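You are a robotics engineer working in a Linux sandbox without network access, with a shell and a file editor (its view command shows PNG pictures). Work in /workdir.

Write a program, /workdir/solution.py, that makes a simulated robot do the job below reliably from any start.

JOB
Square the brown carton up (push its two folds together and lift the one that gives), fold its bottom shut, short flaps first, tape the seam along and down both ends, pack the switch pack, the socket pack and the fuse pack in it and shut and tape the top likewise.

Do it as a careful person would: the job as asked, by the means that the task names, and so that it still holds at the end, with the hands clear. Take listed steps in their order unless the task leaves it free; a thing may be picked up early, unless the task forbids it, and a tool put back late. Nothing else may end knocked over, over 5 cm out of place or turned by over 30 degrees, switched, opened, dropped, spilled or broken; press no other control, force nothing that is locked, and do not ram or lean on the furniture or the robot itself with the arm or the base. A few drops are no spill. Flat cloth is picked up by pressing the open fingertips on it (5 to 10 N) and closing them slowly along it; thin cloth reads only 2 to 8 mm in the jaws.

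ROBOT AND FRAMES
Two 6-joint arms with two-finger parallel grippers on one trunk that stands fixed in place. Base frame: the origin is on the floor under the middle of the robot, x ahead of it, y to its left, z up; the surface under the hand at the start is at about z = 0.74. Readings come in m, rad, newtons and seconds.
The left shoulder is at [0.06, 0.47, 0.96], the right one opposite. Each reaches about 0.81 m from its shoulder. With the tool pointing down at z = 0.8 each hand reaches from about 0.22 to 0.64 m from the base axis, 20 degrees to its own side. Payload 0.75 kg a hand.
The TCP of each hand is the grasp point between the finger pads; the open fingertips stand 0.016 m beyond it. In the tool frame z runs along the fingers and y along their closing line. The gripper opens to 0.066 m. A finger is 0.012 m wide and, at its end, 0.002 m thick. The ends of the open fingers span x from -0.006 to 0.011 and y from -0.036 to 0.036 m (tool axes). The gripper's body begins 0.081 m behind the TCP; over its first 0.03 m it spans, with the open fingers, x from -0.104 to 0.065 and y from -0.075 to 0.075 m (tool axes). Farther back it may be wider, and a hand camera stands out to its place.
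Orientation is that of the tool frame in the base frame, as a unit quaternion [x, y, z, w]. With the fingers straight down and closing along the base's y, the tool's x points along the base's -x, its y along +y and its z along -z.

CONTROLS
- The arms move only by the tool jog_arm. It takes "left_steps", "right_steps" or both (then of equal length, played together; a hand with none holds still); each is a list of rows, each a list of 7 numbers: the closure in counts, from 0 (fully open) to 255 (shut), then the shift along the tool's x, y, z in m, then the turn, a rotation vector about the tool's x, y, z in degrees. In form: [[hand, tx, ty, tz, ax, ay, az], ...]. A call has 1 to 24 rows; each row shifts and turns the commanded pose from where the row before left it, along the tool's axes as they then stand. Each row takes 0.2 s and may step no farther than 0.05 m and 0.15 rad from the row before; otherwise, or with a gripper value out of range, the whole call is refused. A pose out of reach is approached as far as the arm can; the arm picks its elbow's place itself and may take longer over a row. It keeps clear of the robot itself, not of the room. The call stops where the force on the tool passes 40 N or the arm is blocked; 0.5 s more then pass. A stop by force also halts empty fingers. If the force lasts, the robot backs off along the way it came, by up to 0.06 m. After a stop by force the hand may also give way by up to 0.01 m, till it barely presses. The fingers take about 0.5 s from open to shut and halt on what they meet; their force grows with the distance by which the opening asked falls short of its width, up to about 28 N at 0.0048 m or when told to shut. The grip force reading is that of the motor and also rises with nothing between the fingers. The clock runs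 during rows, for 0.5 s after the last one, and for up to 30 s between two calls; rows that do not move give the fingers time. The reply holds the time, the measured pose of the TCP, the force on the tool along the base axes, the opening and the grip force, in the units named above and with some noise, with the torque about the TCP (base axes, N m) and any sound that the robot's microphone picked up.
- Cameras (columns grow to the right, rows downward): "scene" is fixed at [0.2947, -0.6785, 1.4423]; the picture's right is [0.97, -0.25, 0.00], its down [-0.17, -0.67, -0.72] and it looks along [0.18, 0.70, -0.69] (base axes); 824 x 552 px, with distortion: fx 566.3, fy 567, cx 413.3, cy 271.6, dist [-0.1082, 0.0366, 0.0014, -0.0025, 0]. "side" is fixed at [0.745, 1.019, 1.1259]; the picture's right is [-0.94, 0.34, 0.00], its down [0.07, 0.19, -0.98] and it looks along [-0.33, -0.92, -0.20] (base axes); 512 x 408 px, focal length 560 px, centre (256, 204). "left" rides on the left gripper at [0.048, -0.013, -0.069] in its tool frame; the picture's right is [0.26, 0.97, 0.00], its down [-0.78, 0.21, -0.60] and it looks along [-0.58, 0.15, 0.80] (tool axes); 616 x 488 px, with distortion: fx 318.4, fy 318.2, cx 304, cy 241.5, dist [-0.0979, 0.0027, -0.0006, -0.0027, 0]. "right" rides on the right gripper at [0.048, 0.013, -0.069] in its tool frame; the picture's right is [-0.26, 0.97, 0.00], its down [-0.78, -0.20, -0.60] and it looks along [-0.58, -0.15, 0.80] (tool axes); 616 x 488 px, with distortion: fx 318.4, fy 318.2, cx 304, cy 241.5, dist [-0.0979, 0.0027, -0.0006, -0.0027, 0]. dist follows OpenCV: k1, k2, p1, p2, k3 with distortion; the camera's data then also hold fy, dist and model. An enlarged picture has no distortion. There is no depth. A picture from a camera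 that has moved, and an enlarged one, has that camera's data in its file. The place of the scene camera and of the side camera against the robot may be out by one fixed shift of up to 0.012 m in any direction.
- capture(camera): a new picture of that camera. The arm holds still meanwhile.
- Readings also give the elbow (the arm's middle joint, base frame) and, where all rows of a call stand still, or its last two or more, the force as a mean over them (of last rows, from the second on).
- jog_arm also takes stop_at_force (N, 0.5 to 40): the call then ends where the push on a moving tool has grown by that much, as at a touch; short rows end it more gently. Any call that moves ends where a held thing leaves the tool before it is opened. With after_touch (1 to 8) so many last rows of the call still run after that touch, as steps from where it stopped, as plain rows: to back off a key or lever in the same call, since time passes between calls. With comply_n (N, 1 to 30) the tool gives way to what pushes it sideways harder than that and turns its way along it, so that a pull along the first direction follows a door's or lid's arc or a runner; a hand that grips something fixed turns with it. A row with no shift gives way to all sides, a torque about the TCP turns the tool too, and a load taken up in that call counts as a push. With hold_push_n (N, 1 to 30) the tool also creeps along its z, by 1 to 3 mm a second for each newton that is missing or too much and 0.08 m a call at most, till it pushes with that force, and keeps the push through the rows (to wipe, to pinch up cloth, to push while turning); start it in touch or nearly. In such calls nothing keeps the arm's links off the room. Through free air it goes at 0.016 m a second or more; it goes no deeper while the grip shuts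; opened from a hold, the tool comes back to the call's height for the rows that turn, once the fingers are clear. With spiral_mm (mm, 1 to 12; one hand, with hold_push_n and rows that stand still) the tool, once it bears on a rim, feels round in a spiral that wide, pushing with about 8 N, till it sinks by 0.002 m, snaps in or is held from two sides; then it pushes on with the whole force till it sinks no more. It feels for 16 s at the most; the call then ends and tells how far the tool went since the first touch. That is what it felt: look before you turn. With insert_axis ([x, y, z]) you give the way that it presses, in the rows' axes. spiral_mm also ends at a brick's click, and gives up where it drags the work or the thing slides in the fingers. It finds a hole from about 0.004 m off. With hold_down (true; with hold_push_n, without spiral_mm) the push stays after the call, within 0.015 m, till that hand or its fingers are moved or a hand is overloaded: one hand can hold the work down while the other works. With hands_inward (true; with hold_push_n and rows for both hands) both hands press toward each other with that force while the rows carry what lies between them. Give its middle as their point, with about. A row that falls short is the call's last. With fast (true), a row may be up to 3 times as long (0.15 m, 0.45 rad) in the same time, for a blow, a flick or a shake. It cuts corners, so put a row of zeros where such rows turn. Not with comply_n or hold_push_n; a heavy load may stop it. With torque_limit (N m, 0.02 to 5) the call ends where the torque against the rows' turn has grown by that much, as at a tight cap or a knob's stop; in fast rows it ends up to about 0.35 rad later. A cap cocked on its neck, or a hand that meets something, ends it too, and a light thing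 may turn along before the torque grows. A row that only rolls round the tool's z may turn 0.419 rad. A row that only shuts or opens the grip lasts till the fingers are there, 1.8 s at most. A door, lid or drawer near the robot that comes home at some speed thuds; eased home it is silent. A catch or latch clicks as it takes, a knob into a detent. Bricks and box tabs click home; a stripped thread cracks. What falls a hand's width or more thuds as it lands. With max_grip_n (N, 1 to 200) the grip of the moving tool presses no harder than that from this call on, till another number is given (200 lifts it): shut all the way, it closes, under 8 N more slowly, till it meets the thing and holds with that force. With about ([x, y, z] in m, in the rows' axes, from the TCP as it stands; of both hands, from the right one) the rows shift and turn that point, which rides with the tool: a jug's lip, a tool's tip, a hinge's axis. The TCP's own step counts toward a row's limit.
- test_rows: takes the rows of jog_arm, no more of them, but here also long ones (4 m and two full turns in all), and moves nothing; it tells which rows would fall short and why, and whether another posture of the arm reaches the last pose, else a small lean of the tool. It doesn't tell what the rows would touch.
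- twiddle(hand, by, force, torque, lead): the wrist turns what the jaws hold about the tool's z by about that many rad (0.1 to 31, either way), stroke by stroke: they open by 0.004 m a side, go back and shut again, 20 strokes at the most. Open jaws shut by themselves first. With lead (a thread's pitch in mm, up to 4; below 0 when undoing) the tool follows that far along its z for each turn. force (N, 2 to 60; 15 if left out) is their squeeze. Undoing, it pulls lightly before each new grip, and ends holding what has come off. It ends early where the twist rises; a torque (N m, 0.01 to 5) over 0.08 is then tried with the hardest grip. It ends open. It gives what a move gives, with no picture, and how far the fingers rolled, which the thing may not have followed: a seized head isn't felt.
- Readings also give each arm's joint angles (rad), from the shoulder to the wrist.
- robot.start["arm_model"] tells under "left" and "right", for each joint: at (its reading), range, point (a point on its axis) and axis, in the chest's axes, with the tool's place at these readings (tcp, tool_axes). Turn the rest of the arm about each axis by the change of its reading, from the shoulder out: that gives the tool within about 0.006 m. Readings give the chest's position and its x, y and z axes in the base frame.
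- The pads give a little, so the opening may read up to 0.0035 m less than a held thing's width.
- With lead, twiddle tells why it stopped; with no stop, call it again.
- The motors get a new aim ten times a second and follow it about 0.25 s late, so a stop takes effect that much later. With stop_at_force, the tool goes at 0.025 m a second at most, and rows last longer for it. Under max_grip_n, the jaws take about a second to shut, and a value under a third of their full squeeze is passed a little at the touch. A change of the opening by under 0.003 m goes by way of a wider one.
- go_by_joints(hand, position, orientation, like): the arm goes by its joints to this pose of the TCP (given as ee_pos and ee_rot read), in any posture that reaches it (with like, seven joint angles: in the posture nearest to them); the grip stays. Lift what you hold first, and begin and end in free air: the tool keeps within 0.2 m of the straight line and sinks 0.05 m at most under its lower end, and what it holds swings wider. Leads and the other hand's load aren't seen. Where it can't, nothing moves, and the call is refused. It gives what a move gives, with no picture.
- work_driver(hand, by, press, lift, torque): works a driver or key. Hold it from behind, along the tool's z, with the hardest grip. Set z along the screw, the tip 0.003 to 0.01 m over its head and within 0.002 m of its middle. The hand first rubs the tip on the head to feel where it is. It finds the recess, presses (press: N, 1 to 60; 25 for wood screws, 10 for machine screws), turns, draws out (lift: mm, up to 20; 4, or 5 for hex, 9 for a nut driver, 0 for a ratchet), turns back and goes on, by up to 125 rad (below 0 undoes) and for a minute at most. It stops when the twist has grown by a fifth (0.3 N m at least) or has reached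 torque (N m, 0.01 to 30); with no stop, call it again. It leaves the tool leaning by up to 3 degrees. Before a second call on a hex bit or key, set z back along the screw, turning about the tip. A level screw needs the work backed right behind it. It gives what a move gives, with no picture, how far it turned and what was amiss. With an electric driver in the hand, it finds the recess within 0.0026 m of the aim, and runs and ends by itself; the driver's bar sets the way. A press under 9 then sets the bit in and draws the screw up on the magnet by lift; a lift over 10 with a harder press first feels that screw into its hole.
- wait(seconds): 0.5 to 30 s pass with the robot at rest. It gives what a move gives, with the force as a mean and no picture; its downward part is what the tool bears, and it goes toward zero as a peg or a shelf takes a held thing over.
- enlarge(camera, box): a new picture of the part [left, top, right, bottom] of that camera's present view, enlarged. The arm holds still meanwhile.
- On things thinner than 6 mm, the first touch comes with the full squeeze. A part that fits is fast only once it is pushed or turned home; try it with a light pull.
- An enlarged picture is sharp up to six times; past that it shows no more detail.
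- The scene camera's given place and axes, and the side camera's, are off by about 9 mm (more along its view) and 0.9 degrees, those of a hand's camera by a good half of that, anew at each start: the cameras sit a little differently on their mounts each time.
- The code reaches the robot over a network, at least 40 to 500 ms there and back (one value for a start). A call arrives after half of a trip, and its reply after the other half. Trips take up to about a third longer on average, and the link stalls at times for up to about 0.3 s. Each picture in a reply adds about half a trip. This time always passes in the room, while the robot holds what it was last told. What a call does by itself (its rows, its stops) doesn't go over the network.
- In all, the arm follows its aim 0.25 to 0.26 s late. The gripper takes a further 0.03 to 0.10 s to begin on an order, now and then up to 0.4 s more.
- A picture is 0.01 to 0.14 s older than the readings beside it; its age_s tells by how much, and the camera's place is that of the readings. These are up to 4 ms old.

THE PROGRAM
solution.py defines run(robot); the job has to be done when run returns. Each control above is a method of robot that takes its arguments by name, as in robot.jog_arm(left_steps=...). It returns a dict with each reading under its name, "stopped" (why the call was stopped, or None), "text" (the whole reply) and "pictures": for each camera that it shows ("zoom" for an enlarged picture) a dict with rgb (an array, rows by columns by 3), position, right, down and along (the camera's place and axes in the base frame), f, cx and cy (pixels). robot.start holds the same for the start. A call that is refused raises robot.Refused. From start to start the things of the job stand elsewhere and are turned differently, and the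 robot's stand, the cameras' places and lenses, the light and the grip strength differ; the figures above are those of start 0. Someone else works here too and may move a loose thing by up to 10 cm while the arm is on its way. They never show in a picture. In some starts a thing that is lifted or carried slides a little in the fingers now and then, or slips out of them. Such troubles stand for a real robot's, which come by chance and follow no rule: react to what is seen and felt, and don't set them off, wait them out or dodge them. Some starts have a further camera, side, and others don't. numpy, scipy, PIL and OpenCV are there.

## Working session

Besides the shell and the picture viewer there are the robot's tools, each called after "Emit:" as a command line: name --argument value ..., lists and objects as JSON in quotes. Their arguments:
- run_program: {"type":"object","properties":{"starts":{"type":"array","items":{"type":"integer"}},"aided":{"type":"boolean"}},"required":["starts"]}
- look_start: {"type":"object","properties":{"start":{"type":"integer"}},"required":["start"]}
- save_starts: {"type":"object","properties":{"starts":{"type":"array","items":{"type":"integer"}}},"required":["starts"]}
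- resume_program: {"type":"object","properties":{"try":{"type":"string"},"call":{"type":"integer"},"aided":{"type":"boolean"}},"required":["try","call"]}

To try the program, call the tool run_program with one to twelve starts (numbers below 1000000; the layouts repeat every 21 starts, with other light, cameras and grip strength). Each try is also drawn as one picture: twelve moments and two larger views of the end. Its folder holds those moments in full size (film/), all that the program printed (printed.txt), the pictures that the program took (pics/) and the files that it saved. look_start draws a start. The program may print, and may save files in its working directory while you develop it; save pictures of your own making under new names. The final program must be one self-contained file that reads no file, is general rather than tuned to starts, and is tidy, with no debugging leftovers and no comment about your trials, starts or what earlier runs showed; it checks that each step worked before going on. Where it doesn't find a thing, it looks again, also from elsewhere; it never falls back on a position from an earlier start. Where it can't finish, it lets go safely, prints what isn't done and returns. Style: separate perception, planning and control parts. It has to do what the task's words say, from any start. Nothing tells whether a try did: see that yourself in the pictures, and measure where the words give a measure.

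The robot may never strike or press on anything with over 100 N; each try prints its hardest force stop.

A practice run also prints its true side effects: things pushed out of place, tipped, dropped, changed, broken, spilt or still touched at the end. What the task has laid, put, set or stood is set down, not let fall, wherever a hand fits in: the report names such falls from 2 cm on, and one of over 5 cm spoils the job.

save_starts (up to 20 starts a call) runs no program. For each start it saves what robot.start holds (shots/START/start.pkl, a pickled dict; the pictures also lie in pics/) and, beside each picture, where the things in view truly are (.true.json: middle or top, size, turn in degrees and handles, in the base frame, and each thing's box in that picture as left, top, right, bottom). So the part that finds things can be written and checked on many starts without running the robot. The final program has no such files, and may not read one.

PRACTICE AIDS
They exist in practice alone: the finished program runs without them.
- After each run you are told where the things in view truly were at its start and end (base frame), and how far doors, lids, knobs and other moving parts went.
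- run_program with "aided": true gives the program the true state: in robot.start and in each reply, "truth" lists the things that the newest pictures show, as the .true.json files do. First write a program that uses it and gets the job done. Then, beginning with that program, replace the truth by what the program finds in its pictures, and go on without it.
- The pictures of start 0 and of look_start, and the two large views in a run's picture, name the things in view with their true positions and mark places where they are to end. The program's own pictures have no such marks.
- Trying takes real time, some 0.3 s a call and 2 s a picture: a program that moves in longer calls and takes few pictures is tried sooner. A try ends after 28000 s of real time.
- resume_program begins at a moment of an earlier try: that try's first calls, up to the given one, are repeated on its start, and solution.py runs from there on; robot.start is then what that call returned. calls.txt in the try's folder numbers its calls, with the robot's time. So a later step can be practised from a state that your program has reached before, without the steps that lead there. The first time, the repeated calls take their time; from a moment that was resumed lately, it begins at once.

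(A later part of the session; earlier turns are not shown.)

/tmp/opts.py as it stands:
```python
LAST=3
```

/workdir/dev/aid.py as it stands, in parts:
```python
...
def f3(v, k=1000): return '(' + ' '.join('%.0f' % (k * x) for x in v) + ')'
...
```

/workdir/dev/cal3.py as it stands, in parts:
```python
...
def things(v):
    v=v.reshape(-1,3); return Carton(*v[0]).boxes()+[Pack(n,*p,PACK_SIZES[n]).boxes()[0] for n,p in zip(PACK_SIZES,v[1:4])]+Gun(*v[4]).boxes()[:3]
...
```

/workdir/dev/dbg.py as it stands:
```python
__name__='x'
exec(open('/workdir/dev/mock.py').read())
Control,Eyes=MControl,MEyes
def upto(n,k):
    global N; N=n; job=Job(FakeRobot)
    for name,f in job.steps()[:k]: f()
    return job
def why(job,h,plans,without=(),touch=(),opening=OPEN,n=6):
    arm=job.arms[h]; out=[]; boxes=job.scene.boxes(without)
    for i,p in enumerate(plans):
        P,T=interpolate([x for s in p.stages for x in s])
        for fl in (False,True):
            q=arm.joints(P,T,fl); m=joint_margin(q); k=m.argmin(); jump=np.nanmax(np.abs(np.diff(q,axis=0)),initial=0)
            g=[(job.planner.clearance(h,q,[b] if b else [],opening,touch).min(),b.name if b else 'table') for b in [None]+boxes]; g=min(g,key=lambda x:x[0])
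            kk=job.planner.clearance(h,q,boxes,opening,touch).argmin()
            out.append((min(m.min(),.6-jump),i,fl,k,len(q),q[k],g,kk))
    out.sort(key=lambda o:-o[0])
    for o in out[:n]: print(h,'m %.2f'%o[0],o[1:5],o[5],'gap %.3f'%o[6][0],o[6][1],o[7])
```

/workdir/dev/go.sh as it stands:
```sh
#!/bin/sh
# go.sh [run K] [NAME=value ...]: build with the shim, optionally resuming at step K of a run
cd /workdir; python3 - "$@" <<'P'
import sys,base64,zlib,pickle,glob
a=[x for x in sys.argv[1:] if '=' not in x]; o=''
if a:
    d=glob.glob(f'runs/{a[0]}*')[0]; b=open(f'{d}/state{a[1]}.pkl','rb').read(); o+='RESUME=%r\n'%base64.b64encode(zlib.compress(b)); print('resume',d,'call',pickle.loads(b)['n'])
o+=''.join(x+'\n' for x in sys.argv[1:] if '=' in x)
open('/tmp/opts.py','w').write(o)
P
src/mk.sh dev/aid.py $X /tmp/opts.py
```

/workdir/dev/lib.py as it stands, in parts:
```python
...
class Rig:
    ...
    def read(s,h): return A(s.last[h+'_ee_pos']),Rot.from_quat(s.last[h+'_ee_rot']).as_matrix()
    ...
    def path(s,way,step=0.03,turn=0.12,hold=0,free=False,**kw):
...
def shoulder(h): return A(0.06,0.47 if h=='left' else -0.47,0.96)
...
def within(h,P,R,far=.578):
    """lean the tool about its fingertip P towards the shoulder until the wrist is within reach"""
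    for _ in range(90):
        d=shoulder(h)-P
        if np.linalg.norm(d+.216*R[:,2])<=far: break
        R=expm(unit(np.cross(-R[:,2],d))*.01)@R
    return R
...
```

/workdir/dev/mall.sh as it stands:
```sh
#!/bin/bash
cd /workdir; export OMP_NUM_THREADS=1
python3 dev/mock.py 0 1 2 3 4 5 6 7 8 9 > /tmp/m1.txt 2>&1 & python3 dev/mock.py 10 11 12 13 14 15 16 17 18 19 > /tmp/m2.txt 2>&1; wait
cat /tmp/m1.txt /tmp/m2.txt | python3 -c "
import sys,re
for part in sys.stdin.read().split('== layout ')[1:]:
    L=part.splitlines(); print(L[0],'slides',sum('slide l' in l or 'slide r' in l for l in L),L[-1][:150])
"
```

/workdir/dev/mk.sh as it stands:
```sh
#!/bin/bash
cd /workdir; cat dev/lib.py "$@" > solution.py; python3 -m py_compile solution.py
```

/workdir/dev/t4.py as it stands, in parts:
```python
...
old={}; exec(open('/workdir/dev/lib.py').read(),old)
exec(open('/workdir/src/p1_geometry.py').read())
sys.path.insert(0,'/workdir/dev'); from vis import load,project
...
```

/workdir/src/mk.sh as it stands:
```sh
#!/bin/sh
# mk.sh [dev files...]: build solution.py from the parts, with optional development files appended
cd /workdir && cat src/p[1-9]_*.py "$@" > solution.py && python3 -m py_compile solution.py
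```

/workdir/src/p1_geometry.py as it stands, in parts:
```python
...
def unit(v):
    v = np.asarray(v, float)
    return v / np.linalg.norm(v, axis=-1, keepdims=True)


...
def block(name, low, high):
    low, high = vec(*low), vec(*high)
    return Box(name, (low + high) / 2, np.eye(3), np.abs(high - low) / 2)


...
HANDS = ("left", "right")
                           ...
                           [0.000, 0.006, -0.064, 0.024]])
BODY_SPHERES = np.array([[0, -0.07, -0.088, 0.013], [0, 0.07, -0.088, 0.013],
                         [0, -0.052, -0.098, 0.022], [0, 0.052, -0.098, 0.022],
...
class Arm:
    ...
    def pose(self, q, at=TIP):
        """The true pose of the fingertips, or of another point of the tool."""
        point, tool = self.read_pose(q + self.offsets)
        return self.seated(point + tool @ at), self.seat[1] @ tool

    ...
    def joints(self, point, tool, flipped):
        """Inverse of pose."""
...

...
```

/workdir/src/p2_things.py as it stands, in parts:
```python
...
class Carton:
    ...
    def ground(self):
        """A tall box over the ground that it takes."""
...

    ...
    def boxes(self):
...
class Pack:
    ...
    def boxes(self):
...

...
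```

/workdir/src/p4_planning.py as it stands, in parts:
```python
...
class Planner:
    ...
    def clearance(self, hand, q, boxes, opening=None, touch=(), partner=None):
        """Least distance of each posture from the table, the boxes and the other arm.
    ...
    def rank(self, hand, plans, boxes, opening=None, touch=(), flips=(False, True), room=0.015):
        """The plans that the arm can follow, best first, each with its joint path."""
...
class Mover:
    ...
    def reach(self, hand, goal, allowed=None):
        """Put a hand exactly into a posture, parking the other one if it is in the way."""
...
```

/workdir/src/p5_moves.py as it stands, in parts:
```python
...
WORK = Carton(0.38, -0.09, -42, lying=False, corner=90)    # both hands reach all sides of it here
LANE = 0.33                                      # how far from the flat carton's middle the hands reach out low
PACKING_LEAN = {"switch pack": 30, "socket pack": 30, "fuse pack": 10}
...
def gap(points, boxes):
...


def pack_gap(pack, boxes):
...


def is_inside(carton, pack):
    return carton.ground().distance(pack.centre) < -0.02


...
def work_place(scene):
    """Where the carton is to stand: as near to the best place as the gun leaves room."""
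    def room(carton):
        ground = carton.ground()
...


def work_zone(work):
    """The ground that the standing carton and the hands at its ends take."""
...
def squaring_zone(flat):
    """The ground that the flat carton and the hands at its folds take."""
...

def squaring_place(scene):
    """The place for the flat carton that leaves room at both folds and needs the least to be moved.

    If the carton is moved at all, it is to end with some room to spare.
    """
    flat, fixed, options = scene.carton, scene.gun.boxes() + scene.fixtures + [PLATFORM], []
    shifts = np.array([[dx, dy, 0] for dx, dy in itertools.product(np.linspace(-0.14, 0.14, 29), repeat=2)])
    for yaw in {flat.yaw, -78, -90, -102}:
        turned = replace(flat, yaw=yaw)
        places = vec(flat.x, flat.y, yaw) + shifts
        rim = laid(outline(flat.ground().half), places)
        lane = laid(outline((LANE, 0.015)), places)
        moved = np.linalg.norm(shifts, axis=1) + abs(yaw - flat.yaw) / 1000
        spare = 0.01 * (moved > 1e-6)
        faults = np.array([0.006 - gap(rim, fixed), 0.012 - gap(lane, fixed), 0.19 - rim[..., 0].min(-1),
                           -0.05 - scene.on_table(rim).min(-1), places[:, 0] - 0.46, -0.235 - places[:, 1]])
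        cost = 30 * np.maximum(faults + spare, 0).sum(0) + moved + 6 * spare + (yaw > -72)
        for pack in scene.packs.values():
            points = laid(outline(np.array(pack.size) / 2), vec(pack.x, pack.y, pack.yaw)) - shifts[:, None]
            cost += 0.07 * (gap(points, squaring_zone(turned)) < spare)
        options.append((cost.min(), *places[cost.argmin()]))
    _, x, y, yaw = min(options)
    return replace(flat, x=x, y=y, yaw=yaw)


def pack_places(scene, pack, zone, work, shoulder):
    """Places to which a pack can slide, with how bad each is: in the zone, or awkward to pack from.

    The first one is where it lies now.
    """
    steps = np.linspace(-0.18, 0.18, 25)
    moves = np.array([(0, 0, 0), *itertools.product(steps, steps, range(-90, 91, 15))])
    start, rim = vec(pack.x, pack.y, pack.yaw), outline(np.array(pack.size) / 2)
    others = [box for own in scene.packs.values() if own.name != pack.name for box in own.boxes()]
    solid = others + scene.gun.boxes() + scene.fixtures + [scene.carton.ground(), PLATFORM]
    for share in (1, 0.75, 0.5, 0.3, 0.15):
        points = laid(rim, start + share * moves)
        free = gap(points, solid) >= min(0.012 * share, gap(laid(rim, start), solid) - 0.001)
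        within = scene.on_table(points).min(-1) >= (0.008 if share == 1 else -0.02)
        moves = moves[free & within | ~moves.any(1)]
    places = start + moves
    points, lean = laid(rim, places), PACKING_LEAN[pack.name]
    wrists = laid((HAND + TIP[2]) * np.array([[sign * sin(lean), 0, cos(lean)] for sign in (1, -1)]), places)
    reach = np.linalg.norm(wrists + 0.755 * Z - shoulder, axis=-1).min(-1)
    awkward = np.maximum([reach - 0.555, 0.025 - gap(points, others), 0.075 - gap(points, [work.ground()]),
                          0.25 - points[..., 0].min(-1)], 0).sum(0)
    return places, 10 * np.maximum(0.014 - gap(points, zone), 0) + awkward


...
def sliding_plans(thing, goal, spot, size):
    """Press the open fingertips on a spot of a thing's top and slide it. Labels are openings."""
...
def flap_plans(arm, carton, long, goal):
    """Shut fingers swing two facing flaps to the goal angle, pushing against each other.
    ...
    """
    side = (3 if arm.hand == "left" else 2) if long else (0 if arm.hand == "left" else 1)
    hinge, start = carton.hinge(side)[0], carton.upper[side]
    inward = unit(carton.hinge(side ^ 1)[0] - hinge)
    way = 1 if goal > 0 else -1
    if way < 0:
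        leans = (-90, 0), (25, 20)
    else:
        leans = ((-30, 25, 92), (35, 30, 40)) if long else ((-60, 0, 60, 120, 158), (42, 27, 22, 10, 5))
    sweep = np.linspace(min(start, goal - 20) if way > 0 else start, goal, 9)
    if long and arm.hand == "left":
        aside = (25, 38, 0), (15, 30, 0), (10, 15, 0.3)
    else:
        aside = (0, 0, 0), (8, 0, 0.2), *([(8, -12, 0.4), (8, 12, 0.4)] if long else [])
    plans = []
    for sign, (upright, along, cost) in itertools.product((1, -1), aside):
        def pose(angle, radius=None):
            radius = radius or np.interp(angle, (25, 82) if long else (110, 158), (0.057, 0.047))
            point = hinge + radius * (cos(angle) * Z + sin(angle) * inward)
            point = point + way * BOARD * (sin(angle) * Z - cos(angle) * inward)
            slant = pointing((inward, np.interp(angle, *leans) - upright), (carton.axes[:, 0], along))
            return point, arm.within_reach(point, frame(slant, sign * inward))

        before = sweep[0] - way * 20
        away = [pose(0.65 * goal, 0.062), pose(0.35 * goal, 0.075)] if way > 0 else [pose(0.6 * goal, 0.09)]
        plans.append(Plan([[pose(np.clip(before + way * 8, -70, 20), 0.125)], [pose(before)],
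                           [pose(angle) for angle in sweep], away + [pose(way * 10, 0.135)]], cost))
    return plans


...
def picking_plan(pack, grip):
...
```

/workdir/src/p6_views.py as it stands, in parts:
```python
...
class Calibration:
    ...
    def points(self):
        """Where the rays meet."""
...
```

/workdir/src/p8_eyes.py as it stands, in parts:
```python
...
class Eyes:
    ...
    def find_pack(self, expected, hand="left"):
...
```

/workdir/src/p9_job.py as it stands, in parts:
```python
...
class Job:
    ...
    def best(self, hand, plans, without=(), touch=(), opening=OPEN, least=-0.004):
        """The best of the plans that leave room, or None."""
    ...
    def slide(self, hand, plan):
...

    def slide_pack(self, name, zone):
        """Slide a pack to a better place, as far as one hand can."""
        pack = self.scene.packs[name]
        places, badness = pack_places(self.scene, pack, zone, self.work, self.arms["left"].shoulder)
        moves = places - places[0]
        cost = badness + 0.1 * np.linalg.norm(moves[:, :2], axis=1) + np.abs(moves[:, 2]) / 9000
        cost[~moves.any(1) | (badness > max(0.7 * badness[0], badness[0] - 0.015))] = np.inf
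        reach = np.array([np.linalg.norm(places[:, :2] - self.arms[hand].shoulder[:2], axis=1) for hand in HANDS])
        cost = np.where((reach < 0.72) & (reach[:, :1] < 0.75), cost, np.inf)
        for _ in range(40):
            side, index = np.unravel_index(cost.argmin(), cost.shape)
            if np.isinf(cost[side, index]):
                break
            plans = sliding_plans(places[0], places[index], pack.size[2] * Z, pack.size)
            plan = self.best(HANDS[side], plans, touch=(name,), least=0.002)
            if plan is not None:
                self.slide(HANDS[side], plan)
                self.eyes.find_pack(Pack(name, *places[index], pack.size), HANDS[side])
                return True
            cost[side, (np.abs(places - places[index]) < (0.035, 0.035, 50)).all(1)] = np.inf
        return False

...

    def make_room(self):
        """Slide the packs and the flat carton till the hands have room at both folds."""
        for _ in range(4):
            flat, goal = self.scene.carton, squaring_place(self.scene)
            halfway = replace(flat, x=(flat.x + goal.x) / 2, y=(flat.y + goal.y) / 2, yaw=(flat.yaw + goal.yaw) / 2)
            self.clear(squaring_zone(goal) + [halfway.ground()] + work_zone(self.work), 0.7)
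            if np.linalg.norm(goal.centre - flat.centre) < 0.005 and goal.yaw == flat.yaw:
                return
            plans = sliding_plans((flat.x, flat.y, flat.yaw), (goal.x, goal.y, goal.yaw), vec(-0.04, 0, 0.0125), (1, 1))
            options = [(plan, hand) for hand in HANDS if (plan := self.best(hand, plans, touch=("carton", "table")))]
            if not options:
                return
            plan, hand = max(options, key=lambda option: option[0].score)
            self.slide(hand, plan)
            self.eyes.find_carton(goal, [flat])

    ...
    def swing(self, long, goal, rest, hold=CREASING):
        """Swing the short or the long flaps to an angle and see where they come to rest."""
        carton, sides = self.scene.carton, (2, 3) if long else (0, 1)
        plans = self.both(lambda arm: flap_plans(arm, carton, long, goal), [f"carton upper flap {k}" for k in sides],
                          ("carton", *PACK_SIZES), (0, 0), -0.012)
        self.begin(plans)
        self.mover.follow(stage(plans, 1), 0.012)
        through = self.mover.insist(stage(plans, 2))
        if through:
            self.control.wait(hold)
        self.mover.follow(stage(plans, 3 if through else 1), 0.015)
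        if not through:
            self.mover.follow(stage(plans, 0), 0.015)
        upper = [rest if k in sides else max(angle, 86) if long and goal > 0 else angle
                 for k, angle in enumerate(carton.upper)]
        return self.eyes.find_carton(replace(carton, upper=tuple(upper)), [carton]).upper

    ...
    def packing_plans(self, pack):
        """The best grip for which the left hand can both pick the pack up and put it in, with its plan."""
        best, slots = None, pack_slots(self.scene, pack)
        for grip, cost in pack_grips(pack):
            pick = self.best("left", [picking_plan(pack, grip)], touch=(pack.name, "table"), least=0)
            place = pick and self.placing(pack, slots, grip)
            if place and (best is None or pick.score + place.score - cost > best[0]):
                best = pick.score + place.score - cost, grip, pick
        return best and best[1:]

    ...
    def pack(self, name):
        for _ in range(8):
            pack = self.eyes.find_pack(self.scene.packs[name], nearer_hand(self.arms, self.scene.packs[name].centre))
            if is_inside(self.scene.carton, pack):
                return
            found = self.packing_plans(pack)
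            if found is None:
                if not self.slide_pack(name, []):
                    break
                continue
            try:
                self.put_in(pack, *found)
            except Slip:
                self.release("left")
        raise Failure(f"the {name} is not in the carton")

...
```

```bash
cd /workdir; cat > /tmp/a.py <<'E'
exec(open('/workdir/dev/dbg.py').read())
job=upto(19,3); c=job.scene.carton; job.control.opening.update(left=0,right=0)
for long,goal,cc in ((False,158,c),(True,94,replace(c,upper=(90,90,0,0)))):
    job.scene.carton=cc
    wo=[f"carton upper flap {k}" for k in ((2,3) if long else (0,1))]
    for h in HANDS: why(job,h,flap_plans(job.arms[h],cc,long,goal),wo,('carton',),0,n=3)
    R={h:job.planner.rank(h,flap_plans(job.arms[h],cc,long,goal),job.scene.boxes(wo),touch=('carton',)) for h in HANDS}
    J={h:job.arms[h].joints(*map(np.array,zip(*[p for s in R[h][0].stages for p in s])),R[h][0].path[0,4]<0) for h in HANDS}
    print(f3(job.planner.clearance('left',J['left'],[],touch=('table',),partner=J['right'])))
E
OMP_NUM_THREADS=1 python3 /tmp/a.py; ls runs/063_start3/film | head -20
```

```text
left m 0.39 (2, False, np.int64(16), 25) [ 1.106  0.761  0.885 -0.089  1.277  1.96 ] gap -0.005 carton upper flap 3 13
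left m 0.37 (0, False, np.int64(16), 25) [ 1.113  0.768  0.871 -0.09   1.284 -1.175] gap -0.005 carton upper flap 2 13
left m 0.32 (3, False, np.int64(9), 25) [ 1.102  0.75   0.818 -0.065  1.376  1.946] gap -0.005 carton upper flap 3 13
right m 0.30 (1, False, np.int64(0), 25) [ 0.434  0.577  0.804  0.392  1.751 -0.303] gap -0.005 carton upper flap 3 13
right m 0.30 (0, False, np.int64(0), 25) [ 0.382  0.604  0.802  0.532  1.774 -0.312] gap -0.005 carton upper flap 3 13
right m 0.12 (2, False, np.int64(12), 25) [0.663 0.581 1.281 0.135 1.305 2.929] gap -0.005 carton upper flap 2 13
(208 207 174 128 86 52 19 -0 -3 13 35 -12 28 123)
left m 0.46 (3, False, np.int64(13), 22) [0.992 0.577 1.314 0.081 0.558 0.161] gap 0.032 carton upper flap 0 13
left m 0.29 (4, False, np.int64(21), 22) [0.913 0.596 0.786 0.166 1.191 0.127] gap 0.043 carton upper flap 0 13
left m 0.29 (5, False, np.int64(13), 22) [ 0.853  0.841  0.786  0.505  1.209 -0.021] gap 0.060 carton wall 3 13
right m 0.46 (7, False, np.int64(13), 22) [ 0.984  0.132  1.97  -0.461  0.555 -1.183] gap 0.066 carton wall 2 13
right m 0.45 (3, False, np.int64(13), 22) [ 0.973  0.129  1.97  -0.451  0.553  1.941] gap 0.063 carton wall 2 13
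right m 0.44 (2, False, np.int64(13), 22) [0.758 0.129 1.979 0.475 0.541 1.168] gap 0.065 carton wall 2 13
(148 139 101 80 64 49 40 36 35 39 41 16 31 66)
00_0s.png
01_22s.png
02_63s.png
03_87s.png
04_168s.png
05_212s.png
06_306s.png
07_380s.png
08_525s.png
09_649s.png
10_848s.png
11_938s.png
```

```bash
cd /workdir; grep -v " capt\|look:" runs/063_start19/log.txt | sed -n '/== 2/,$p' | cut -c1-165 | sed 's/jog_ //; s/<fold_bottom//; s/<turn_over//'; ls runs/063_start19/film runs/063_start19/pics | head -40
```

```text
== 2 stand the carton bottom up @94 381s (368 -174 819) y-87 h-0 u0 c93 (-0 0 0 0)
95 t313 begin:1846<carry L24(429 -26 1024) F(-7 6 0) w0 | (368 -174 819) y-87 h-0 u0 c93 (-0 0 0 0)
96 t315 begin:1846<carry L5(356 -25 944) F(-6 6 2) w0 | (368 -174 819) y-87 h-0 u0 c93 (-0 0 0 0)
97 t319 begin:1846<carry R15(376 -319 947) F(2 1 3) w66 | (368 -174 819) y-87 h-0 u0 c93 (-0 0 0 0)
98 t321 carry:1990 L7(357 -40 824) F(-4 6 4) w0 R7(377 -307 829) F(-3 -2 6) w66 | (368 -174 819) y-87 h-0 u0 c93 (-0 0 0 0)
99 t323 carry:1991 L5(358 -57 824) F(-6 7 3) w0 R5(375 -290 827) F(4 -2 2) w66 | (368 -175 819) y-87 h-0 u0 c92 (-0 0 0 0)
100 t325 carry:1992 L5(357 -58 824) F(-5 11 2) w0 R5(374 -289 827) F(4 -6 2) w66 | (368 -176 819) y-87 h-0 u0 c90 (-0 0 0 0)
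101 t331 carry:1993 L24(341 26 943) F(-1 4 2) w0 R24(424 -189 946) F(-7 -6 0) w66 | (377 -88 947) y-69 h-84 u1 c89 (-0 0 0 0)
102 t333 carry:1993 L7(298 -8 899) F(-7 10 2) w0 R7(473 -161 902) F(-8 -8 -0) w66 | (382 -93 904) y-41 h-89 u0 c89 (-0 0 0 0)
103 t335 carry:1994 L7(297 -9 863) F(-7 8 9) w0 R7(474 -161 863) F(5 -5 7) w66 | (381 -93 866) y-41 h-90 u0 c89 (-0 0 0 0)
104 t337 carry:1996 L5(284 9 858) F(3 -6 -5) w0 R5(489 -176 863) F(-16 -5 0) w66 | (379 -92 866) y-41 h-90 u0 c90 (-0 0 0 0)
105 t340 carry:1997 L7(272 17 991) F(1 -0 -5) w0 R7(501 -184 994) F(16 5 2) w66 | (379 -92 866) y-41 h-90 u0 c90 (-0 0 0 0)
109 see carton n2 q[0.78] 2s err (-0 -1) -0.6 c-1 (1 -0 2 2) 
== 3 fold the bottom shut @109 432s (379 -92 866) y-41 h-90 u0 c90 (-0 0 0 0)
110 t355 begin:1846<swing L24(120 -78 1096) F(-4 7 -2) w0 | (379 -92 866) y-41 h-90 u0 c90 (-0 0 0 0)
111 t358 begin:1846<swing L12(274 -0 1034) F(-4 8 -4) w0 | (379 -92 866) y-41 h-90 u0 c90 (-0 0 0 0)
112 t362 begin:1846<swing R15(483 -183 1035) F(-11 -5 -5) w0 | (379 -92 866) y-41 h-90 u0 c90 (-0 0 0 0)
113 t364 swing:2007 L6(278 -3 963) F(2 0 3) w0 R6(479 -180 968) F(-7 -4 -0) w0 | (379 -92 866) y-41 h-90 u0 c90 (-0 0 0 0)
114 t366 swing:2008 L2(291 -16 968) F(-4 9 -3) w0 R2(463 -165 969) F(17 8 2) w0 | (380 -93 866) y-41 h-90 u0 c89 (0 0 0 0)
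115 t367 swing:2008 L2(300 -30 968) F(-8 11 -0) w0 R2(458 -164 967) F(17 5 2) w0 | (382 -99 866) y-40 h-90 u0 c88 (12 10 0 0)
116 t368 swing:2008 L3(314 -42 961) F(-9 12 -1) w0 R3(442 -149 959) F(18 5 2) w0 | (382 -99 866) y-40 h-90 u0 c87 (32 34 0 0)
117 t370 swing:2008 L3(326 -50 947) F(-8 11 1) w0 R3(427 -132 947) F(16 5 3) w0 | (382 -95 866) y-40 h-90 u0 c87 (54 57 0 -0)
118 t371 swing:2008 L3(333 -56 930) F(-8 9 2) w0 R3(420 -126 930) F(13 6 3) w0 | (383 -95 866) y-40 h-90 u0 c87 (74 76 -1 -1)
119 t373 swing:2008 L3(336 -56 909) F(-8 9 2) w0 R3(416 -123 910) F(8 4 4) w0 | (383 -93 866) y-41 h-90 u0 c88 (96 95 -1 -1)
120 t374 swing:2008 L3(335 -50 892) F(-4 6 3) w0 R3(418 -125 891) F(1 2 6) w0 | (383 -93 866) y-41 h-90 u0 c88 (115 113 -1 -1)
121 t376 swing:2008 L3(326 -38 876) F(8 -14 3) w0 R3(429 -135 876) F(-1 3 3) w0 | (384 -92 866) y-41 h-90 u0 c89 (139 132 -1 -1)
122 t377 swing:2008 L3(316 -29 874) F(8 -12 2) w0 R3(440 -141 873) F(-11 -2 1) w0 | (381 -89 867) y-41 h-90 u0 c88 (150 148 0 -1)
123 t386 wait swing:2010 L0(315 -28 874) F(7 -8 1) w0 R0(442 -142 873) F(-8 -0 2) w0 | (380 -89 866) y-41 h-90 u0 c88 (150 151 0 -1)
124 t390 swing:2011 L15(309 -31 1043) F(4 -8 0) w0 R15(446 -150 1047) F(-6 -2 -2) w0 | (379 -90 866) y-41 h-90 u0 c88 (91 91 0 -1)
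128 see carton n2 q[0.63] 2s err (1 -1) 0.2 c-0 (-3 -0 1 1) 
129 t401 begin:1846<swing L15(449 -10 1034) F(-3 4 0) w0 | (379 -90 866) y-41 h-90 u0 c88 (91 91 0 -1)
130 t402 go_b begin:1846<swing L0(450 -12 1040) F(-3 2 -4) w0 | (379 -90 866) y-41 h-90 u0 c88 (91 91 0 -1)
131 t407 begin:1846<swing R18(309 -166 1039) F(5 5 3) w0 | (379 -90 866) y-41 h-90 u0 c88 (91 91 0 -1)
132 t409 swing:2007 L6(446 -15 969) F(-0 -1 3) w0 R6(311 -161 968) F(0 1 3) w0 | (379 -90 866) y-41 h-90 u0 c88 (91 91 0 -1)
133 t410 swing:2008 L2(437 -27 975) F(-5 9 -2) w0 R2(324 -148 971) F(-6 -7 -3) w0 | (378 -92 866) y-40 h-90 u0 c87 (90 91 2 2)
134 t412 swing:2008 L2(435 -30 975) F(-3 12 -1) w0 R2(332 -141 971) F(-7 -9 -0) w0 | (382 -88 866) y-39 h-90 u0 c87 (90 91 7 10)
135 t413 swing:2008 L3(428 -38 970) F(-2 14 -1) w0 R3(340 -132 970) F(-10 -11 0) w0 | (387 -83 866) y-38 h-90 u0 c87 (90 91 13 23)
136 t414 swing:2008 L2(426 -45 969) F(4 6 4) w0 R2(347 -125 964) F(-2 -6 7) w0 | (388 -84 866) y-39 h-90 u0 c87 (90 91 25 28)
137 t416 swing:2008 L2(416 -54 961) F(3 3 7) w0 R2(353 -117 958) F(-2 -4 8) w0 | (388 -84 866) y-39 h-90 u0 c87 (90 91 38 45)
138 t417 swing:2008 L2(403 -65 950) F(3 0 7) w0 R2(358 -111 952) F(2 -1 10) w0 | (389 -83 866) y-39 h-90 u0 c87 (90 91 48 64)
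139 t418 swing:2008 L2(396 -69 939) F(2 -1 8) w0 R2(360 -109 941) F(3 1 11) w0 | (386 -85 866) y-39 h-90 u0 c88 (90 91 62 75)
140 t420 swing:2008 L2(392 -71 929) F(1 -3 7) w0 R2(359 -109 929) F(3 2 10) w0 | (384 -86 866) y-39 h-90 u0 c89 (90 91 77 84)
141 t421 swing:2008 L2(391 -72 923) F(-2 -2 10) w0 R2(359 -109 919) F(2 5 9) w0 | (384 -86 866) y-39 h-90 u0 c89 (90 91 90 90)
142 t427 wait swing:2010 L0(392 -72 923) F(-3 0 9) w0 R0(359 -109 918) F(2 3 10) w0 | (384 -87 866) y-39 h-90 u0 c89 (90 91 90 90)
143 t430 swing:2011 L11(417 -48 1047) F(1 -2 -4) w0 R11(340 -130 1050) F(1 -0 -5) w0 | (388 -85 866) y-39 h-90 u0 c87 (90 91 52 52)
147 see carton n2 q[0.88] 3s err (0 -1) -0.1 c0 (-1 1 -1 1) 
end @147 (388 -85 866) y-39 h-90 u0 c87 (90 91 52 52)
148 t441 withdraw:2247 L11(459 333 1183) F(5 -1 4) w66 | (388 -85 866) y-39 h-90 u0 c87 (90 91 52 52)
149 t443 withdraw:2247 R7(468 -373 1183) F(6 2 5) w66 | (388 -85 866) y-39 h-90 u0 c87 (90 91 52 52)
runs/063_start19/film:
00_0s.png
01_17s.png
02_47s.png
03_66s.png
04_86s.png
05_140s.png
06_171s.png
07_218s.png
08_264s.png
09_314s.png
10_395s.png
11_443s.png

runs/063_start19/pics:
000_left.json
000_left.png
000_right.json
000_right.png
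000_scene.json
000_scene.png
000_side.json
000_side.png
004_left.json
004_left.png
007_left.json
007_left.png
010_left.json
010_left.png
012_left.json
012_left.png
015_left.json
015_left.png
017_left.json
017_left.png
023_left.json
023_left.png
028_left.json
028_left.png
033_right.json
```

```bash
cd /workdir; python3 - <<'E'
p='src/p1_geometry.py'; s=open(p).read()
s=s.replace("[[0, -0.07, -0.088, 0.013], [0, 0.07, -0.088, 0.013],","[[0, -0.066, -0.089, 0.012], [0, 0.066, -0.089, 0.012],")
open(p,'w').write(s)
p='src/p5_moves.py'; s=open(p).read()
s=s.replace("(42, 27, 22, 10, 5))","(42, 27, 22, 13, 5))").replace("away = [pose(0.65 * goal, 0.062), pose(0.35 * goal, 0.075)]","away = [pose(0.65 * goal, 0.062 if long else 0.057), pose(0.35 * goal, 0.075)]")
open(p,'w').write(s)
E
time dev/mall.sh
```

```text
0 slides 3 ok 31s calls 333 pics 46 robot 834s
1 slides 4 ok 29s calls 338 pics 48 robot 848s
2 slides 1 ok 26s calls 320 pics 44 robot 810s
3 slides 4 FAILED pack the fuse pack the fuse pack is not in the carton ['<module>', '<lambda>', 'pack']
4 slides 3 ok 44s calls 335 pics 47 robot 835s
5 slides 1 ok 41s calls 321 pics 44 robot 814s
6 slides 2 ok 33s calls 325 pics 45 robot 819s
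7 slides 2 ok 45s calls 326 pics 46 robot 826s
8 slides 2 ok 35s calls 328 pics 45 robot 820s
9 slides 4 ok 42s calls 343 pics 47 robot 864s
10 slides 3 ok 33s calls 329 pics 45 robot 820s
11 slides 1 ok 24s calls 314 pics 43 robot 795s
12 slides 2 ok 29s calls 325 pics 45 robot 817s
13 slides 8 ok 41s calls 370 pics 56 robot 905s
14 slides 4 ok 46s calls 341 pics 49 robot 851s
15 slides 3 ok 41s calls 332 pics 47 robot 836s
16 slides 5 FAILED pack the fuse pack the fuse pack is not in the carton ['<module>', '<lambda>', 'pack']
17 slides 3 ok 46s calls 332 pics 47 robot 837s
18 slides 2 ok 35s calls 319 pics 45 robot 798s
19 slides 3 ok 40s calls 331 pics 47 robot 842s
real	6m14.666s
user	10m31.414s
sys	1m28.310s
```

```bash
cd /workdir; python3 - <<'E'
import re
t=open('/tmp/m1.txt').read()+open('/tmp/m2.txt').read()
for part in t.split('== layout ')[1:]:
    if part.split()[0] in ('3','16','13','19','9','14'): print('\n'.join(l for l in part.splitlines() if 'room' not in l or 'push' in l))
E
sed -n '/== layout 19/,$p' /tmp/m2.txt | grep room
```

```text
3
    slide left [0.394 0.199 0.774] -> [0.364 0.244 0.774] op 0.066
    slide right [ 0.633 -0.07   0.778] -> [ 0.618 -0.025  0.778] op 0.066
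    slide right [ 0.446 -0.051  0.754] -> [0.411 0.009 0.754] op 0.066
    slide right [ 0.618 -0.025  0.778] -> [ 0.603 -0.01   0.778] op 0.066
FAILED pack the fuse pack the fuse pack is not in the carton ['<module>', '<lambda>', 'pack']
9
    slide left [0.35  0.055 0.774] -> [0.305 0.145 0.774] op 0.066
    slide right [ 0.611 -0.133  0.778] -> [ 0.581 -0.013  0.778] op 0.059
    slide left [ 0.581 -0.013  0.778] -> [0.611 0.167 0.778] op 0.032
    slide right [ 0.413 -0.186  0.752] -> [ 0.367 -0.176  0.752] op 0.066
ok 42s calls 343 pics 47 robot 864s
13
    slide left [0.381 0.132 0.774] -> [0.411 0.162 0.774] op 0.066
    slide right [ 0.595 -0.111  0.778] -> [0.55  0.009 0.778] op 0.066
    slide right [ 0.325 -0.128  0.752] -> [ 0.336 -0.106  0.752] op 0.066
    slide left [0.55  0.009 0.778] -> [0.49  0.069 0.778] op 0.032
    slide left [0.49  0.069 0.776] -> [0.475 0.069 0.776] op 0.066
    slide left [0.475 0.069 0.776] -> [0.475 0.084 0.776] op 0.066
    slide left [0.475 0.084 0.774] -> [0.46  0.084 0.774] op 0.066
    slide left [0.46  0.084 0.774] -> [0.46  0.099 0.774] op 0.066
ok 41s calls 370 pics 56 robot 905s
14
    slide left [0.364 0.114 0.774] -> [0.349 0.174 0.774] op 0.066
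    slide right [ 0.424 -0.128  0.752] -> [ 0.386 -0.149  0.752] op 0.066
    slide left [0.349 0.174 0.774] -> [0.334 0.174 0.774] op 0.066
    slide left [0.654 0.108 0.778] -> [0.549 0.168 0.778] op 0.066
ok 46s calls 341 pics 49 robot 851s
16
    slide left [0.392 0.076 0.778] -> [0.377 0.151 0.778] op 0.066
    slide left [0.241 0.068 0.774] -> [0.406 0.068 0.774] op 0.066
    slide left [0.406 0.068 0.776] -> [0.541 0.113 0.776] op 0.066
    slide right [ 0.602 -0.17   0.778] -> [ 0.632 -0.035  0.778] op 0.066
    slide right [ 0.31  -0.168  0.752] -> [ 0.422 -0.109  0.752] op 0.066
FAILED pack the fuse pack the fuse pack is not in the carton ['<module>', '<lambda>', 'pack']
19
    slide right [ 0.63  -0.096  0.778] -> [0.555 0.009 0.778] op 0.066
    slide right [ 0.365 -0.124  0.752] -> [ 0.357 -0.124  0.752] op 0.066
    slide left [0.555 0.009 0.778] -> [0.495 0.069 0.778] op 0.032
ok 40s calls 331 pics 47 robot 842s
    l room -0.005 margin 0.48 cost 0.00 r room -0.005 margin 0.30 cost 0.00 swing
    l room -0.003 margin 0.20 cost 0.42 r room 0.054 margin 0.19 cost 0.43 carry
    l room -0.003 margin 0.20 cost 0.42 r room 0.027 margin 0.25 cost 0.49 carry
    l room -0.003 margin 0.14 put_in
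```

```bash
cd /workdir; python3 - <<'E'
p='src/p5_moves.py'; s=open(p).read()
s=s.replace('''LANE = 0.33  ''','''SLIDING_REACH = 0.7                              # from a shoulder, along the table
LANE = 0.33  ''')
s=s.replace('''def squaring_place(scene):
    """The place for the flat carton that leaves room at both folds and needs the least to be moved.

    If the carton is moved at all, it is to end with some room to spare.
    """
''','''def squaring_place(scene, shoulder):
    """The place for the flat carton that leaves room at both folds and needs the least to be moved.

    If the carton is moved at all, it is to end with some room to spare. A pack that lies
    out of the left shoulder's reach has to be able to pass behind it.
    """
    farthest = 0.46 if all(within(pack.centre, shoulder) for pack in scene.packs.values()) else 0.385
''')
s=s.replace("places[:, 0] - 0.46,","places[:, 0] - farthest,")
s=s.replace('''def is_inside(''','''def within(points, shoulder):
    return np.linalg.norm(points[..., :2] - shoulder[:2], axis=-1) < SLIDING_REACH


def is_inside(''')
s=s.replace('''    awkward = np.maximum([reach - 0.555, 0.025 - gap(points, others), 0.075 - gap(points, [work.ground()]),
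                          0.25 - points[..., 0].min(-1)], 0).sum(0)
    return places, 10 * np.maximum(0.014 - gap(points, zone), 0) + awkward
''','''    awkward = np.maximum([reach - 0.555, 0.025 - gap(points, others), 0.1 - gap(points, [work.ground()]),
                          0.25 - points[..., 0].min(-1)], 0).sum(0)
    return places, 10 * np.maximum(0.014 - gap(points, zone), 0) + np.where(within(places, shoulder), awkward, 0.3)
''')
open(p,'w').write(s)
p='src/p9_job.py'; s=open(p).read()
old=s[s.index("    def slide_pack("):s.index("    def make_room")]
new='''    def slides(self, pack, zone):
        """Ways to slide a pack to a better place, the best first: the hand, its plan and the pack there."""
        places, badness = pack_places(self.scene, pack, zone, self.work, self.arms["left"].shoulder)
        moves = places - places[0]
        cost = badness + 0.1 * np.linalg.norm(moves[:, :2], axis=1) + np.abs(moves[:, 2]) / 9000
        cost[~moves.any(1) | (badness > max(0.7 * badness[0], badness[0] - 0.015))] = np.inf
        reached = np.array([within(places, self.arms[hand].shoulder - 0.015 * unit(self.arms[hand].shoulder - pack.centre))
                            for hand in HANDS])
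        cost = np.where(reached & reached[:, :1], cost, np.inf)
        for _ in range(40):
            side, index = np.unravel_index(cost.argmin(), cost.shape)
            if np.isinf(cost[side, index]):
                return
            plans = sliding_plans(places[0], places[index], pack.size[2] * Z, pack.size)
            plan = self.best(HANDS[side], plans, touch=(pack.name,), least=0.002)
            if plan is not None:
                yield HANDS[side], plan, Pack(pack.name, *places[index], pack.size)
            cost[side, (np.abs(places - places[index]) < (0.035, 0.035, 40)).all(1)] = np.inf

    def slide_pack(self, name, zone, suits=lambda pack: True):
        """Slide a pack to a better place, one that suits if there is any. Returns whether it could."""
        chosen = None
        for option in itertools.islice(self.slides(self.scene.packs[name], zone), 6):
            if suits(option[2]):
                chosen = option
                break
            chosen = chosen or option
        if chosen:
            hand, plan, goal = chosen
            self.slide(hand, plan)
            self.eyes.find_pack(goal, hand)
        return bool(chosen)

    def clear(self, zone, gather=False):
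        """Slide the packs out of a zone and, if asked, into the left hand's reach."""
        slides = dict.fromkeys(self.scene.packs, 3)
        while True:
            astray = [name for name, pack in self.scene.packs.items() if slides[name] and (
                pack_gap(pack, zone) < 0 or gather and not within(pack.centre, self.arms["left"].shoulder))]
            moved = next((name for name in astray if self.slide_pack(name, zone)), None)
            if moved is None:
                return
            slides[moved] -= 1

'''
s=s.replace(old,new)
s=s.replace("squaring_place(self.scene)\n",'squaring_place(self.scene, self.arms["left"].shoulder)\n').replace("work_zone(self.work), 0.7)","work_zone(self.work), gather=True)")
s=s.replace("if not self.slide_pack(name, []):","if not self.slide_pack(name, [], self.packing_plans):")
s=s.replace('''pick = self.best("left", [picking_plan(pack, grip)], touch=(pack.name, "table"), least=0)''','''pick = self.best("left", [picking_plan(pack, grip)], (pack.name,), ("table",), least=0)''')
open(p,'w').write(s)
E
grep -n "pick = self.best" src/p9_job.py; (OMP_NUM_THREADS=1 python3 dev/mock.py 3 13 > /tmp/m1.txt 2>&1 &  OMP_NUM_THREADS=1 python3 dev/mock.py 16 19 > /tmp/m2.txt 2>&1; wait); grep -h "==\|slide\|FAIL\|^ok\|Error" /tmp/m1.txt /tmp/m2.txt | cut -c1-110
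```

```text
286:            pick = self.best("left", [picking_plan(pack, grip)], (pack.name,), ("table",), least=0)
== layout 3
  File "prog", line 1898, in slide_pack
  File "prog", line 1878, in slides
TypeError: 'numpy.ndarray' object is not callable
== layout 16
  File "prog", line 1898, in slide_pack
  File "prog", line 1878, in slides
TypeError: 'numpy.ndarray' object is not callable
```

```bash
cd /workdir; sed -i 's/        within = scene.on_table(points)/        borne = scene.on_table(points)/; s/moves\[free \& within |/moves[free \& borne |/' src/p5_moves.py; (OMP_NUM_THREADS=1 python3 dev/mock.py 3 13 > /tmp/m1.txt 2>&1 &  OMP_NUM_THREADS=1 python3 dev/mock.py 16 19 > /tmp/m2.txt 2>&1; wait); grep -h "==\|slide\|FAIL\|^ok\|Error" /tmp/m1.txt /tmp/m2.txt | cut -c1-110
```

```text
== layout 3
    slide left [0.394 0.199 0.774] -> [0.469 0.229 0.774] op 0.066
    slide right [ 0.446 -0.051  0.754] -> [0.373 0.02  0.754] op 0.066
    slide right [ 0.633 -0.07   0.778] -> [0.573 0.02  0.778] op 0.059
    slide left [0.573 0.02  0.778] -> [0.498 0.08  0.778] op 0.032
ok 45s calls 335 pics 48 robot 842s
== layout 13
    slide left [0.381 0.132 0.774] -> [0.441 0.162 0.774] op 0.066
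    slide right [ 0.595 -0.111  0.778] -> [0.565 0.024 0.778] op 0.059
    slide right [ 0.325 -0.128  0.752] -> [ 0.336 -0.106  0.752] op 0.066
ok 50s calls 333 pics 46 robot 840s
== layout 16
    slide left [0.392 0.076 0.778] -> [0.437 0.151 0.778] op 0.066
    slide left [0.241 0.068 0.774] -> [0.406 0.083 0.774] op 0.066
    slide left [0.406 0.083 0.778] -> [0.556 0.038 0.778] op 0.066
    slide right [ 0.602 -0.17   0.777] -> [ 0.542 -0.035  0.777] op 0.066
    slide right [ 0.31  -0.168  0.752] -> [ 0.334 -0.108  0.752] op 0.066
    slide left [0.556 0.038 0.778] -> [0.556 0.053 0.778] op 0.066
FAILED pack the fuse pack the fuse pack is not in the carton ['<module>', '<lambda>', 'pack']
== layout 19
    slide right [ 0.63  -0.096  0.778] -> [0.54  0.054 0.778] op 0.066
    slide right [ 0.365 -0.124  0.752] -> [ 0.357 -0.124  0.752] op 0.066
ok 42s calls 325 pics 45 robot 824s
```

```bash
cd /workdir; python3 - <<'E'
p='src/p5_moves.py'; s=open(p).read()
s=s.replace('''def within(points, shoulder):
    return np.linalg.norm(points[..., :2] - shoulder[:2], axis=-1) < SLIDING_REACH
''','''def stretch(points, shoulder):
    """How far points on the table lie beyond the place where that shoulder's hand can surely slide things."""
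    return np.linalg.norm(points[..., :2] - shoulder[:2], axis=-1) - 0.69
''')
s=s.replace('''SLIDING_REACH = 0.7                              # from a shoulder, along the table
''','')
s=s.replace("all(within(pack.centre, shoulder) for pack","all(stretch(pack.centre, shoulder) < 0.03 for pack")
s=s.replace("np.where(within(places, shoulder), awkward, 0.3)","np.where(stretch(places, shoulder) < 0.005, awkward, 0.3)")
open(p,'w').write(s)
p='src/p9_job.py'; s=open(p).read()
old=s[s.index("        reached = np.array([within("):s.index("        cost = np.where(reached &")]
s=s.replace(old,"        reached = np.array([stretch(places, self.arms[hand].shoulder) < 0.03 for hand in HANDS])\n")
old=s[s.index("            astray = [name for name, pack in"):s.index("            moved = next((name for name in astray")]
s=s.replace(old,'''            far = {name: stretch(pack.centre, self.arms["left"].shoulder) for name, pack in self.scene.packs.items()}
            astray = [name for name in sorted(far, key=far.get, reverse=True)
                      if slides[name] and (pack_gap(self.scene.packs[name], zone) < 0 or gather and far[name] > 0)]
''')
open(p,'w').write(s)
E
(OMP_NUM_THREADS=1 python3 dev/mock.py 3 0 > /tmp/m1.txt 2>&1 &  OMP_NUM_THREADS=1 python3 dev/mock.py 16 9 > /tmp/m2.txt 2>&1; wait); grep -h "==\|slide\|FAIL\|^ok\|Error" /tmp/m1.txt /tmp/m2.txt | cut -c1-110; dev/go.sh
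```

```text
== layout 3
    slide left [0.394 0.199 0.774] -> [0.469 0.229 0.774] op 0.066
    slide right [ 0.446 -0.051  0.754] -> [0.373 0.02  0.754] op 0.066
    r room 0.035 margin 0.03 slide
    slide right [ 0.633 -0.07   0.778] -> [0.573 0.035 0.778] op 0.059
ok 38s calls 328 pics 46 robot 826s
== layout 0
    slide left [ 0.557 -0.043  0.778] -> [0.572 0.137 0.778] op 0.032
    slide left [0.319 0.161 0.774] -> [0.274 0.191 0.774] op 0.066
    slide right [ 0.281 -0.081  0.752] -> [ 0.328 -0.09   0.752] op 0.066
ok 43s calls 331 pics 46 robot 826s
== layout 16
    slide right [ 0.602 -0.17   0.778] -> [0.542 0.01  0.778] op 0.066
    slide left [0.392 0.076 0.778] -> [0.437 0.151 0.778] op 0.066
    slide left [0.241 0.068 0.774] -> [0.406 0.083 0.774] op 0.066
    slide left [0.406 0.083 0.774] -> [0.271 0.158 0.774] op 0.066
    slide right [ 0.31  -0.168  0.752] -> [ 0.334 -0.108  0.752] op 0.066
    slide left [0.542 0.01  0.778] -> [0.497 0.085 0.778] op 0.032
ok 51s calls 353 pics 50 robot 882s
== layout 9
    slide left [0.35  0.055 0.774] -> [0.32  0.175 0.774] op 0.066
    slide right [ 0.413 -0.186  0.752] -> [ 0.367 -0.176  0.752] op 0.066
FAILED pack the fuse pack the fuse pack is not in the carton ['<module>', '<lambda>', 'pack']
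```

```bash
cd /workdir; cat > /tmp/a.py <<'E'
exec(open('/workdir/dev/dbg.py').read())
job=upto(9,1); S=job.scene; job.work=work_place(S)
print(S.carton,S.gun,*S.packs.values(),S.fixtures[0].centre-S.fixtures[0].half,sep='\n'); job.make_room(); print(S.carton)
zone=squaring_zone(S.carton)+work_zone(job.work); pack=S.packs['fuse pack']
pl,b=pack_places(S,pack,zone,job.work,job.arms['left'].shoulder)
ok=stretch(pl,job.arms['right'].shoulder)<.03
print(len(pl),b[0],np.sort(b[ok])[:5],pl[ok][np.argsort(b[ok])[:5]])
k=np.flatnonzero(ok)[b[ok].argmin()]
why(job,'right',sliding_plans(pl[0],pl[k],pack.size[2]*Z,pack.size),touch=('fuse pack',),n=4)
E
OMP_NUM_THREADS=1 python3 /tmp/a.py
```

```text
Carton(x=np.float64(0.41683963474507396), y=np.float64(-0.2255891421526205), yaw=-84.0, lying=True, corner=2.0, upper=(0.0, 0.0, 0.0, 0.0), lower=(0.0, 0.0, 0.0, 0.0))
Gun(x=0.4647858396845288, y=-0.48293358523898117, yaw=-10.00788808266677)
Pack(name='switch pack', x=0.35, y=0.055, yaw=62.0, size=(0.115, 0.056, 0.034), foot=0.74)
Pack(name='socket pack', x=0.497, y=0.069, yaw=126.0, size=(0.115, 0.056, 0.038), foot=0.74)
Pack(name='fuse pack', x=0.611, y=-0.133, yaw=96.0, size=(0.085, 0.05, 0.034), foot=0.74)
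[ 0.68 -0.3   0.74]
Carton(x=np.float64(0.366839634745074), y=np.float64(-0.2155891421526205), yaw=np.float64(-90.0), lying=True, corner=2.0, upper=(0.0, 0.0, 0.0, 0.0), lower=(0.0, 0.0, 0.0, 0.0))
1591 0.3 [0.172 0.3   0.3   0.3   0.3  ] [[  0.566   0.002  36.   ]
 [  0.581  -0.283 141.   ]
 [  0.566  -0.013  51.   ]
 [  0.581  -0.313   6.   ]
 [  0.566  -0.028  81.   ]]
right m -0.00 (83, False, np.int64(17), 18) [ 0.877  1.135  0.499 -0.484  1.08   0.91 ] gap 0.000 socket pack 14
right m -0.20 (6, False, np.int64(0), 18) [ 0.36   1.233  0.302  0.61   1.451 -1.342] gap -0.015 leaflet 0
right m -1.00 (0, False, np.int64(0), 18) [0.713   nan   nan   nan   nan   nan] gap 0.186 platform 0
right m -1.00 (0, True, np.int64(0), 18) [0.713   nan   nan   nan   nan   nan] gap 0.186 platform 0
```

```bash
cd /workdir; python3 - <<'E'
p='src/p5_moves.py'; s=open(p).read()
s=s.replace('''LANE = 0.33  ''','''RELAY = block("relay", (0.49, -0.05, 0), (0.6, 0.07, 1))    # where the right hand leaves a pack for the left
LANE = 0.33  ''')
open(p,'w').write(s)
p='src/p9_job.py'; s=open(p).read()
old=s[s.index("            astray = [name for name in sorted(far"):s.index("            if moved is None:")]
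s=s.replace(old,'''            relay = [RELAY] * (gather and max(far.values()) > 0.03)
            zones = {name: zone + relay * (far[name] < 0) for name in sorted(far, key=far.get, reverse=True)}
            astray = [name for name in zones if pack_gap(self.scene.packs[name], zones[name]) < 0 or gather and far[name] > 0]
            moved = next((name for name in astray if slides[name] and self.slide_pack(name, zones[name])), None)
''')
s=s.replace("relay = [RELAY] * (gather and max(far.values()) > 0.03)","relay = [RELAY] if gather and max(far.values()) > 0.03 else []").replace("zone + relay * (far[name] < 0)","zone + (relay if far[name] < 0 else [])")
open(p,'w').write(s)
E
(OMP_NUM_THREADS=1 python3 dev/mock.py 9 > /tmp/m1.txt 2>&1 &  OMP_NUM_THREADS=1 python3 dev/mock.py 3 > /tmp/m2.txt 2>&1; wait); grep -h "==\|slide\|FAIL\|^ok\|Error" /tmp/m1.txt /tmp/m2.txt | cut -c1-110; dev/go.sh
```

```text
== layout 9
    slide left [0.497 0.069 0.78 ] -> [0.497 0.144 0.78 ] op 0.066
    slide right [ 0.611 -0.133  0.778] -> [0.551 0.032 0.778] op 0.059
    slide left [0.35  0.055 0.774] -> [0.32  0.175 0.774] op 0.066
    slide right [ 0.413 -0.186  0.752] -> [ 0.367 -0.176  0.752] op 0.066
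ok 46s calls 337 pics 47 robot 847s
== layout 3
    slide left [0.394 0.199 0.774] -> [0.469 0.229 0.774] op 0.066
    slide right [ 0.446 -0.051  0.754] -> [0.373 0.02  0.754] op 0.066
    r room 0.035 margin 0.03 slide
    slide right [ 0.633 -0.07   0.778] -> [0.573 0.035 0.778] op 0.059
ok 41s calls 328 pics 46 robot 826s
```

```bash
cd /workdir; dev/go.sh 063_start16 3; ls runs/063_start16/*.pkl | tail -5
```

```text
resume runs/063_start16 call 161
runs/063_start16/see198_carton.pkl
runs/063_start16/state0.pkl
runs/063_start16/state1.pkl
runs/063_start16/state2.pkl
runs/063_start16/state3.pkl
```

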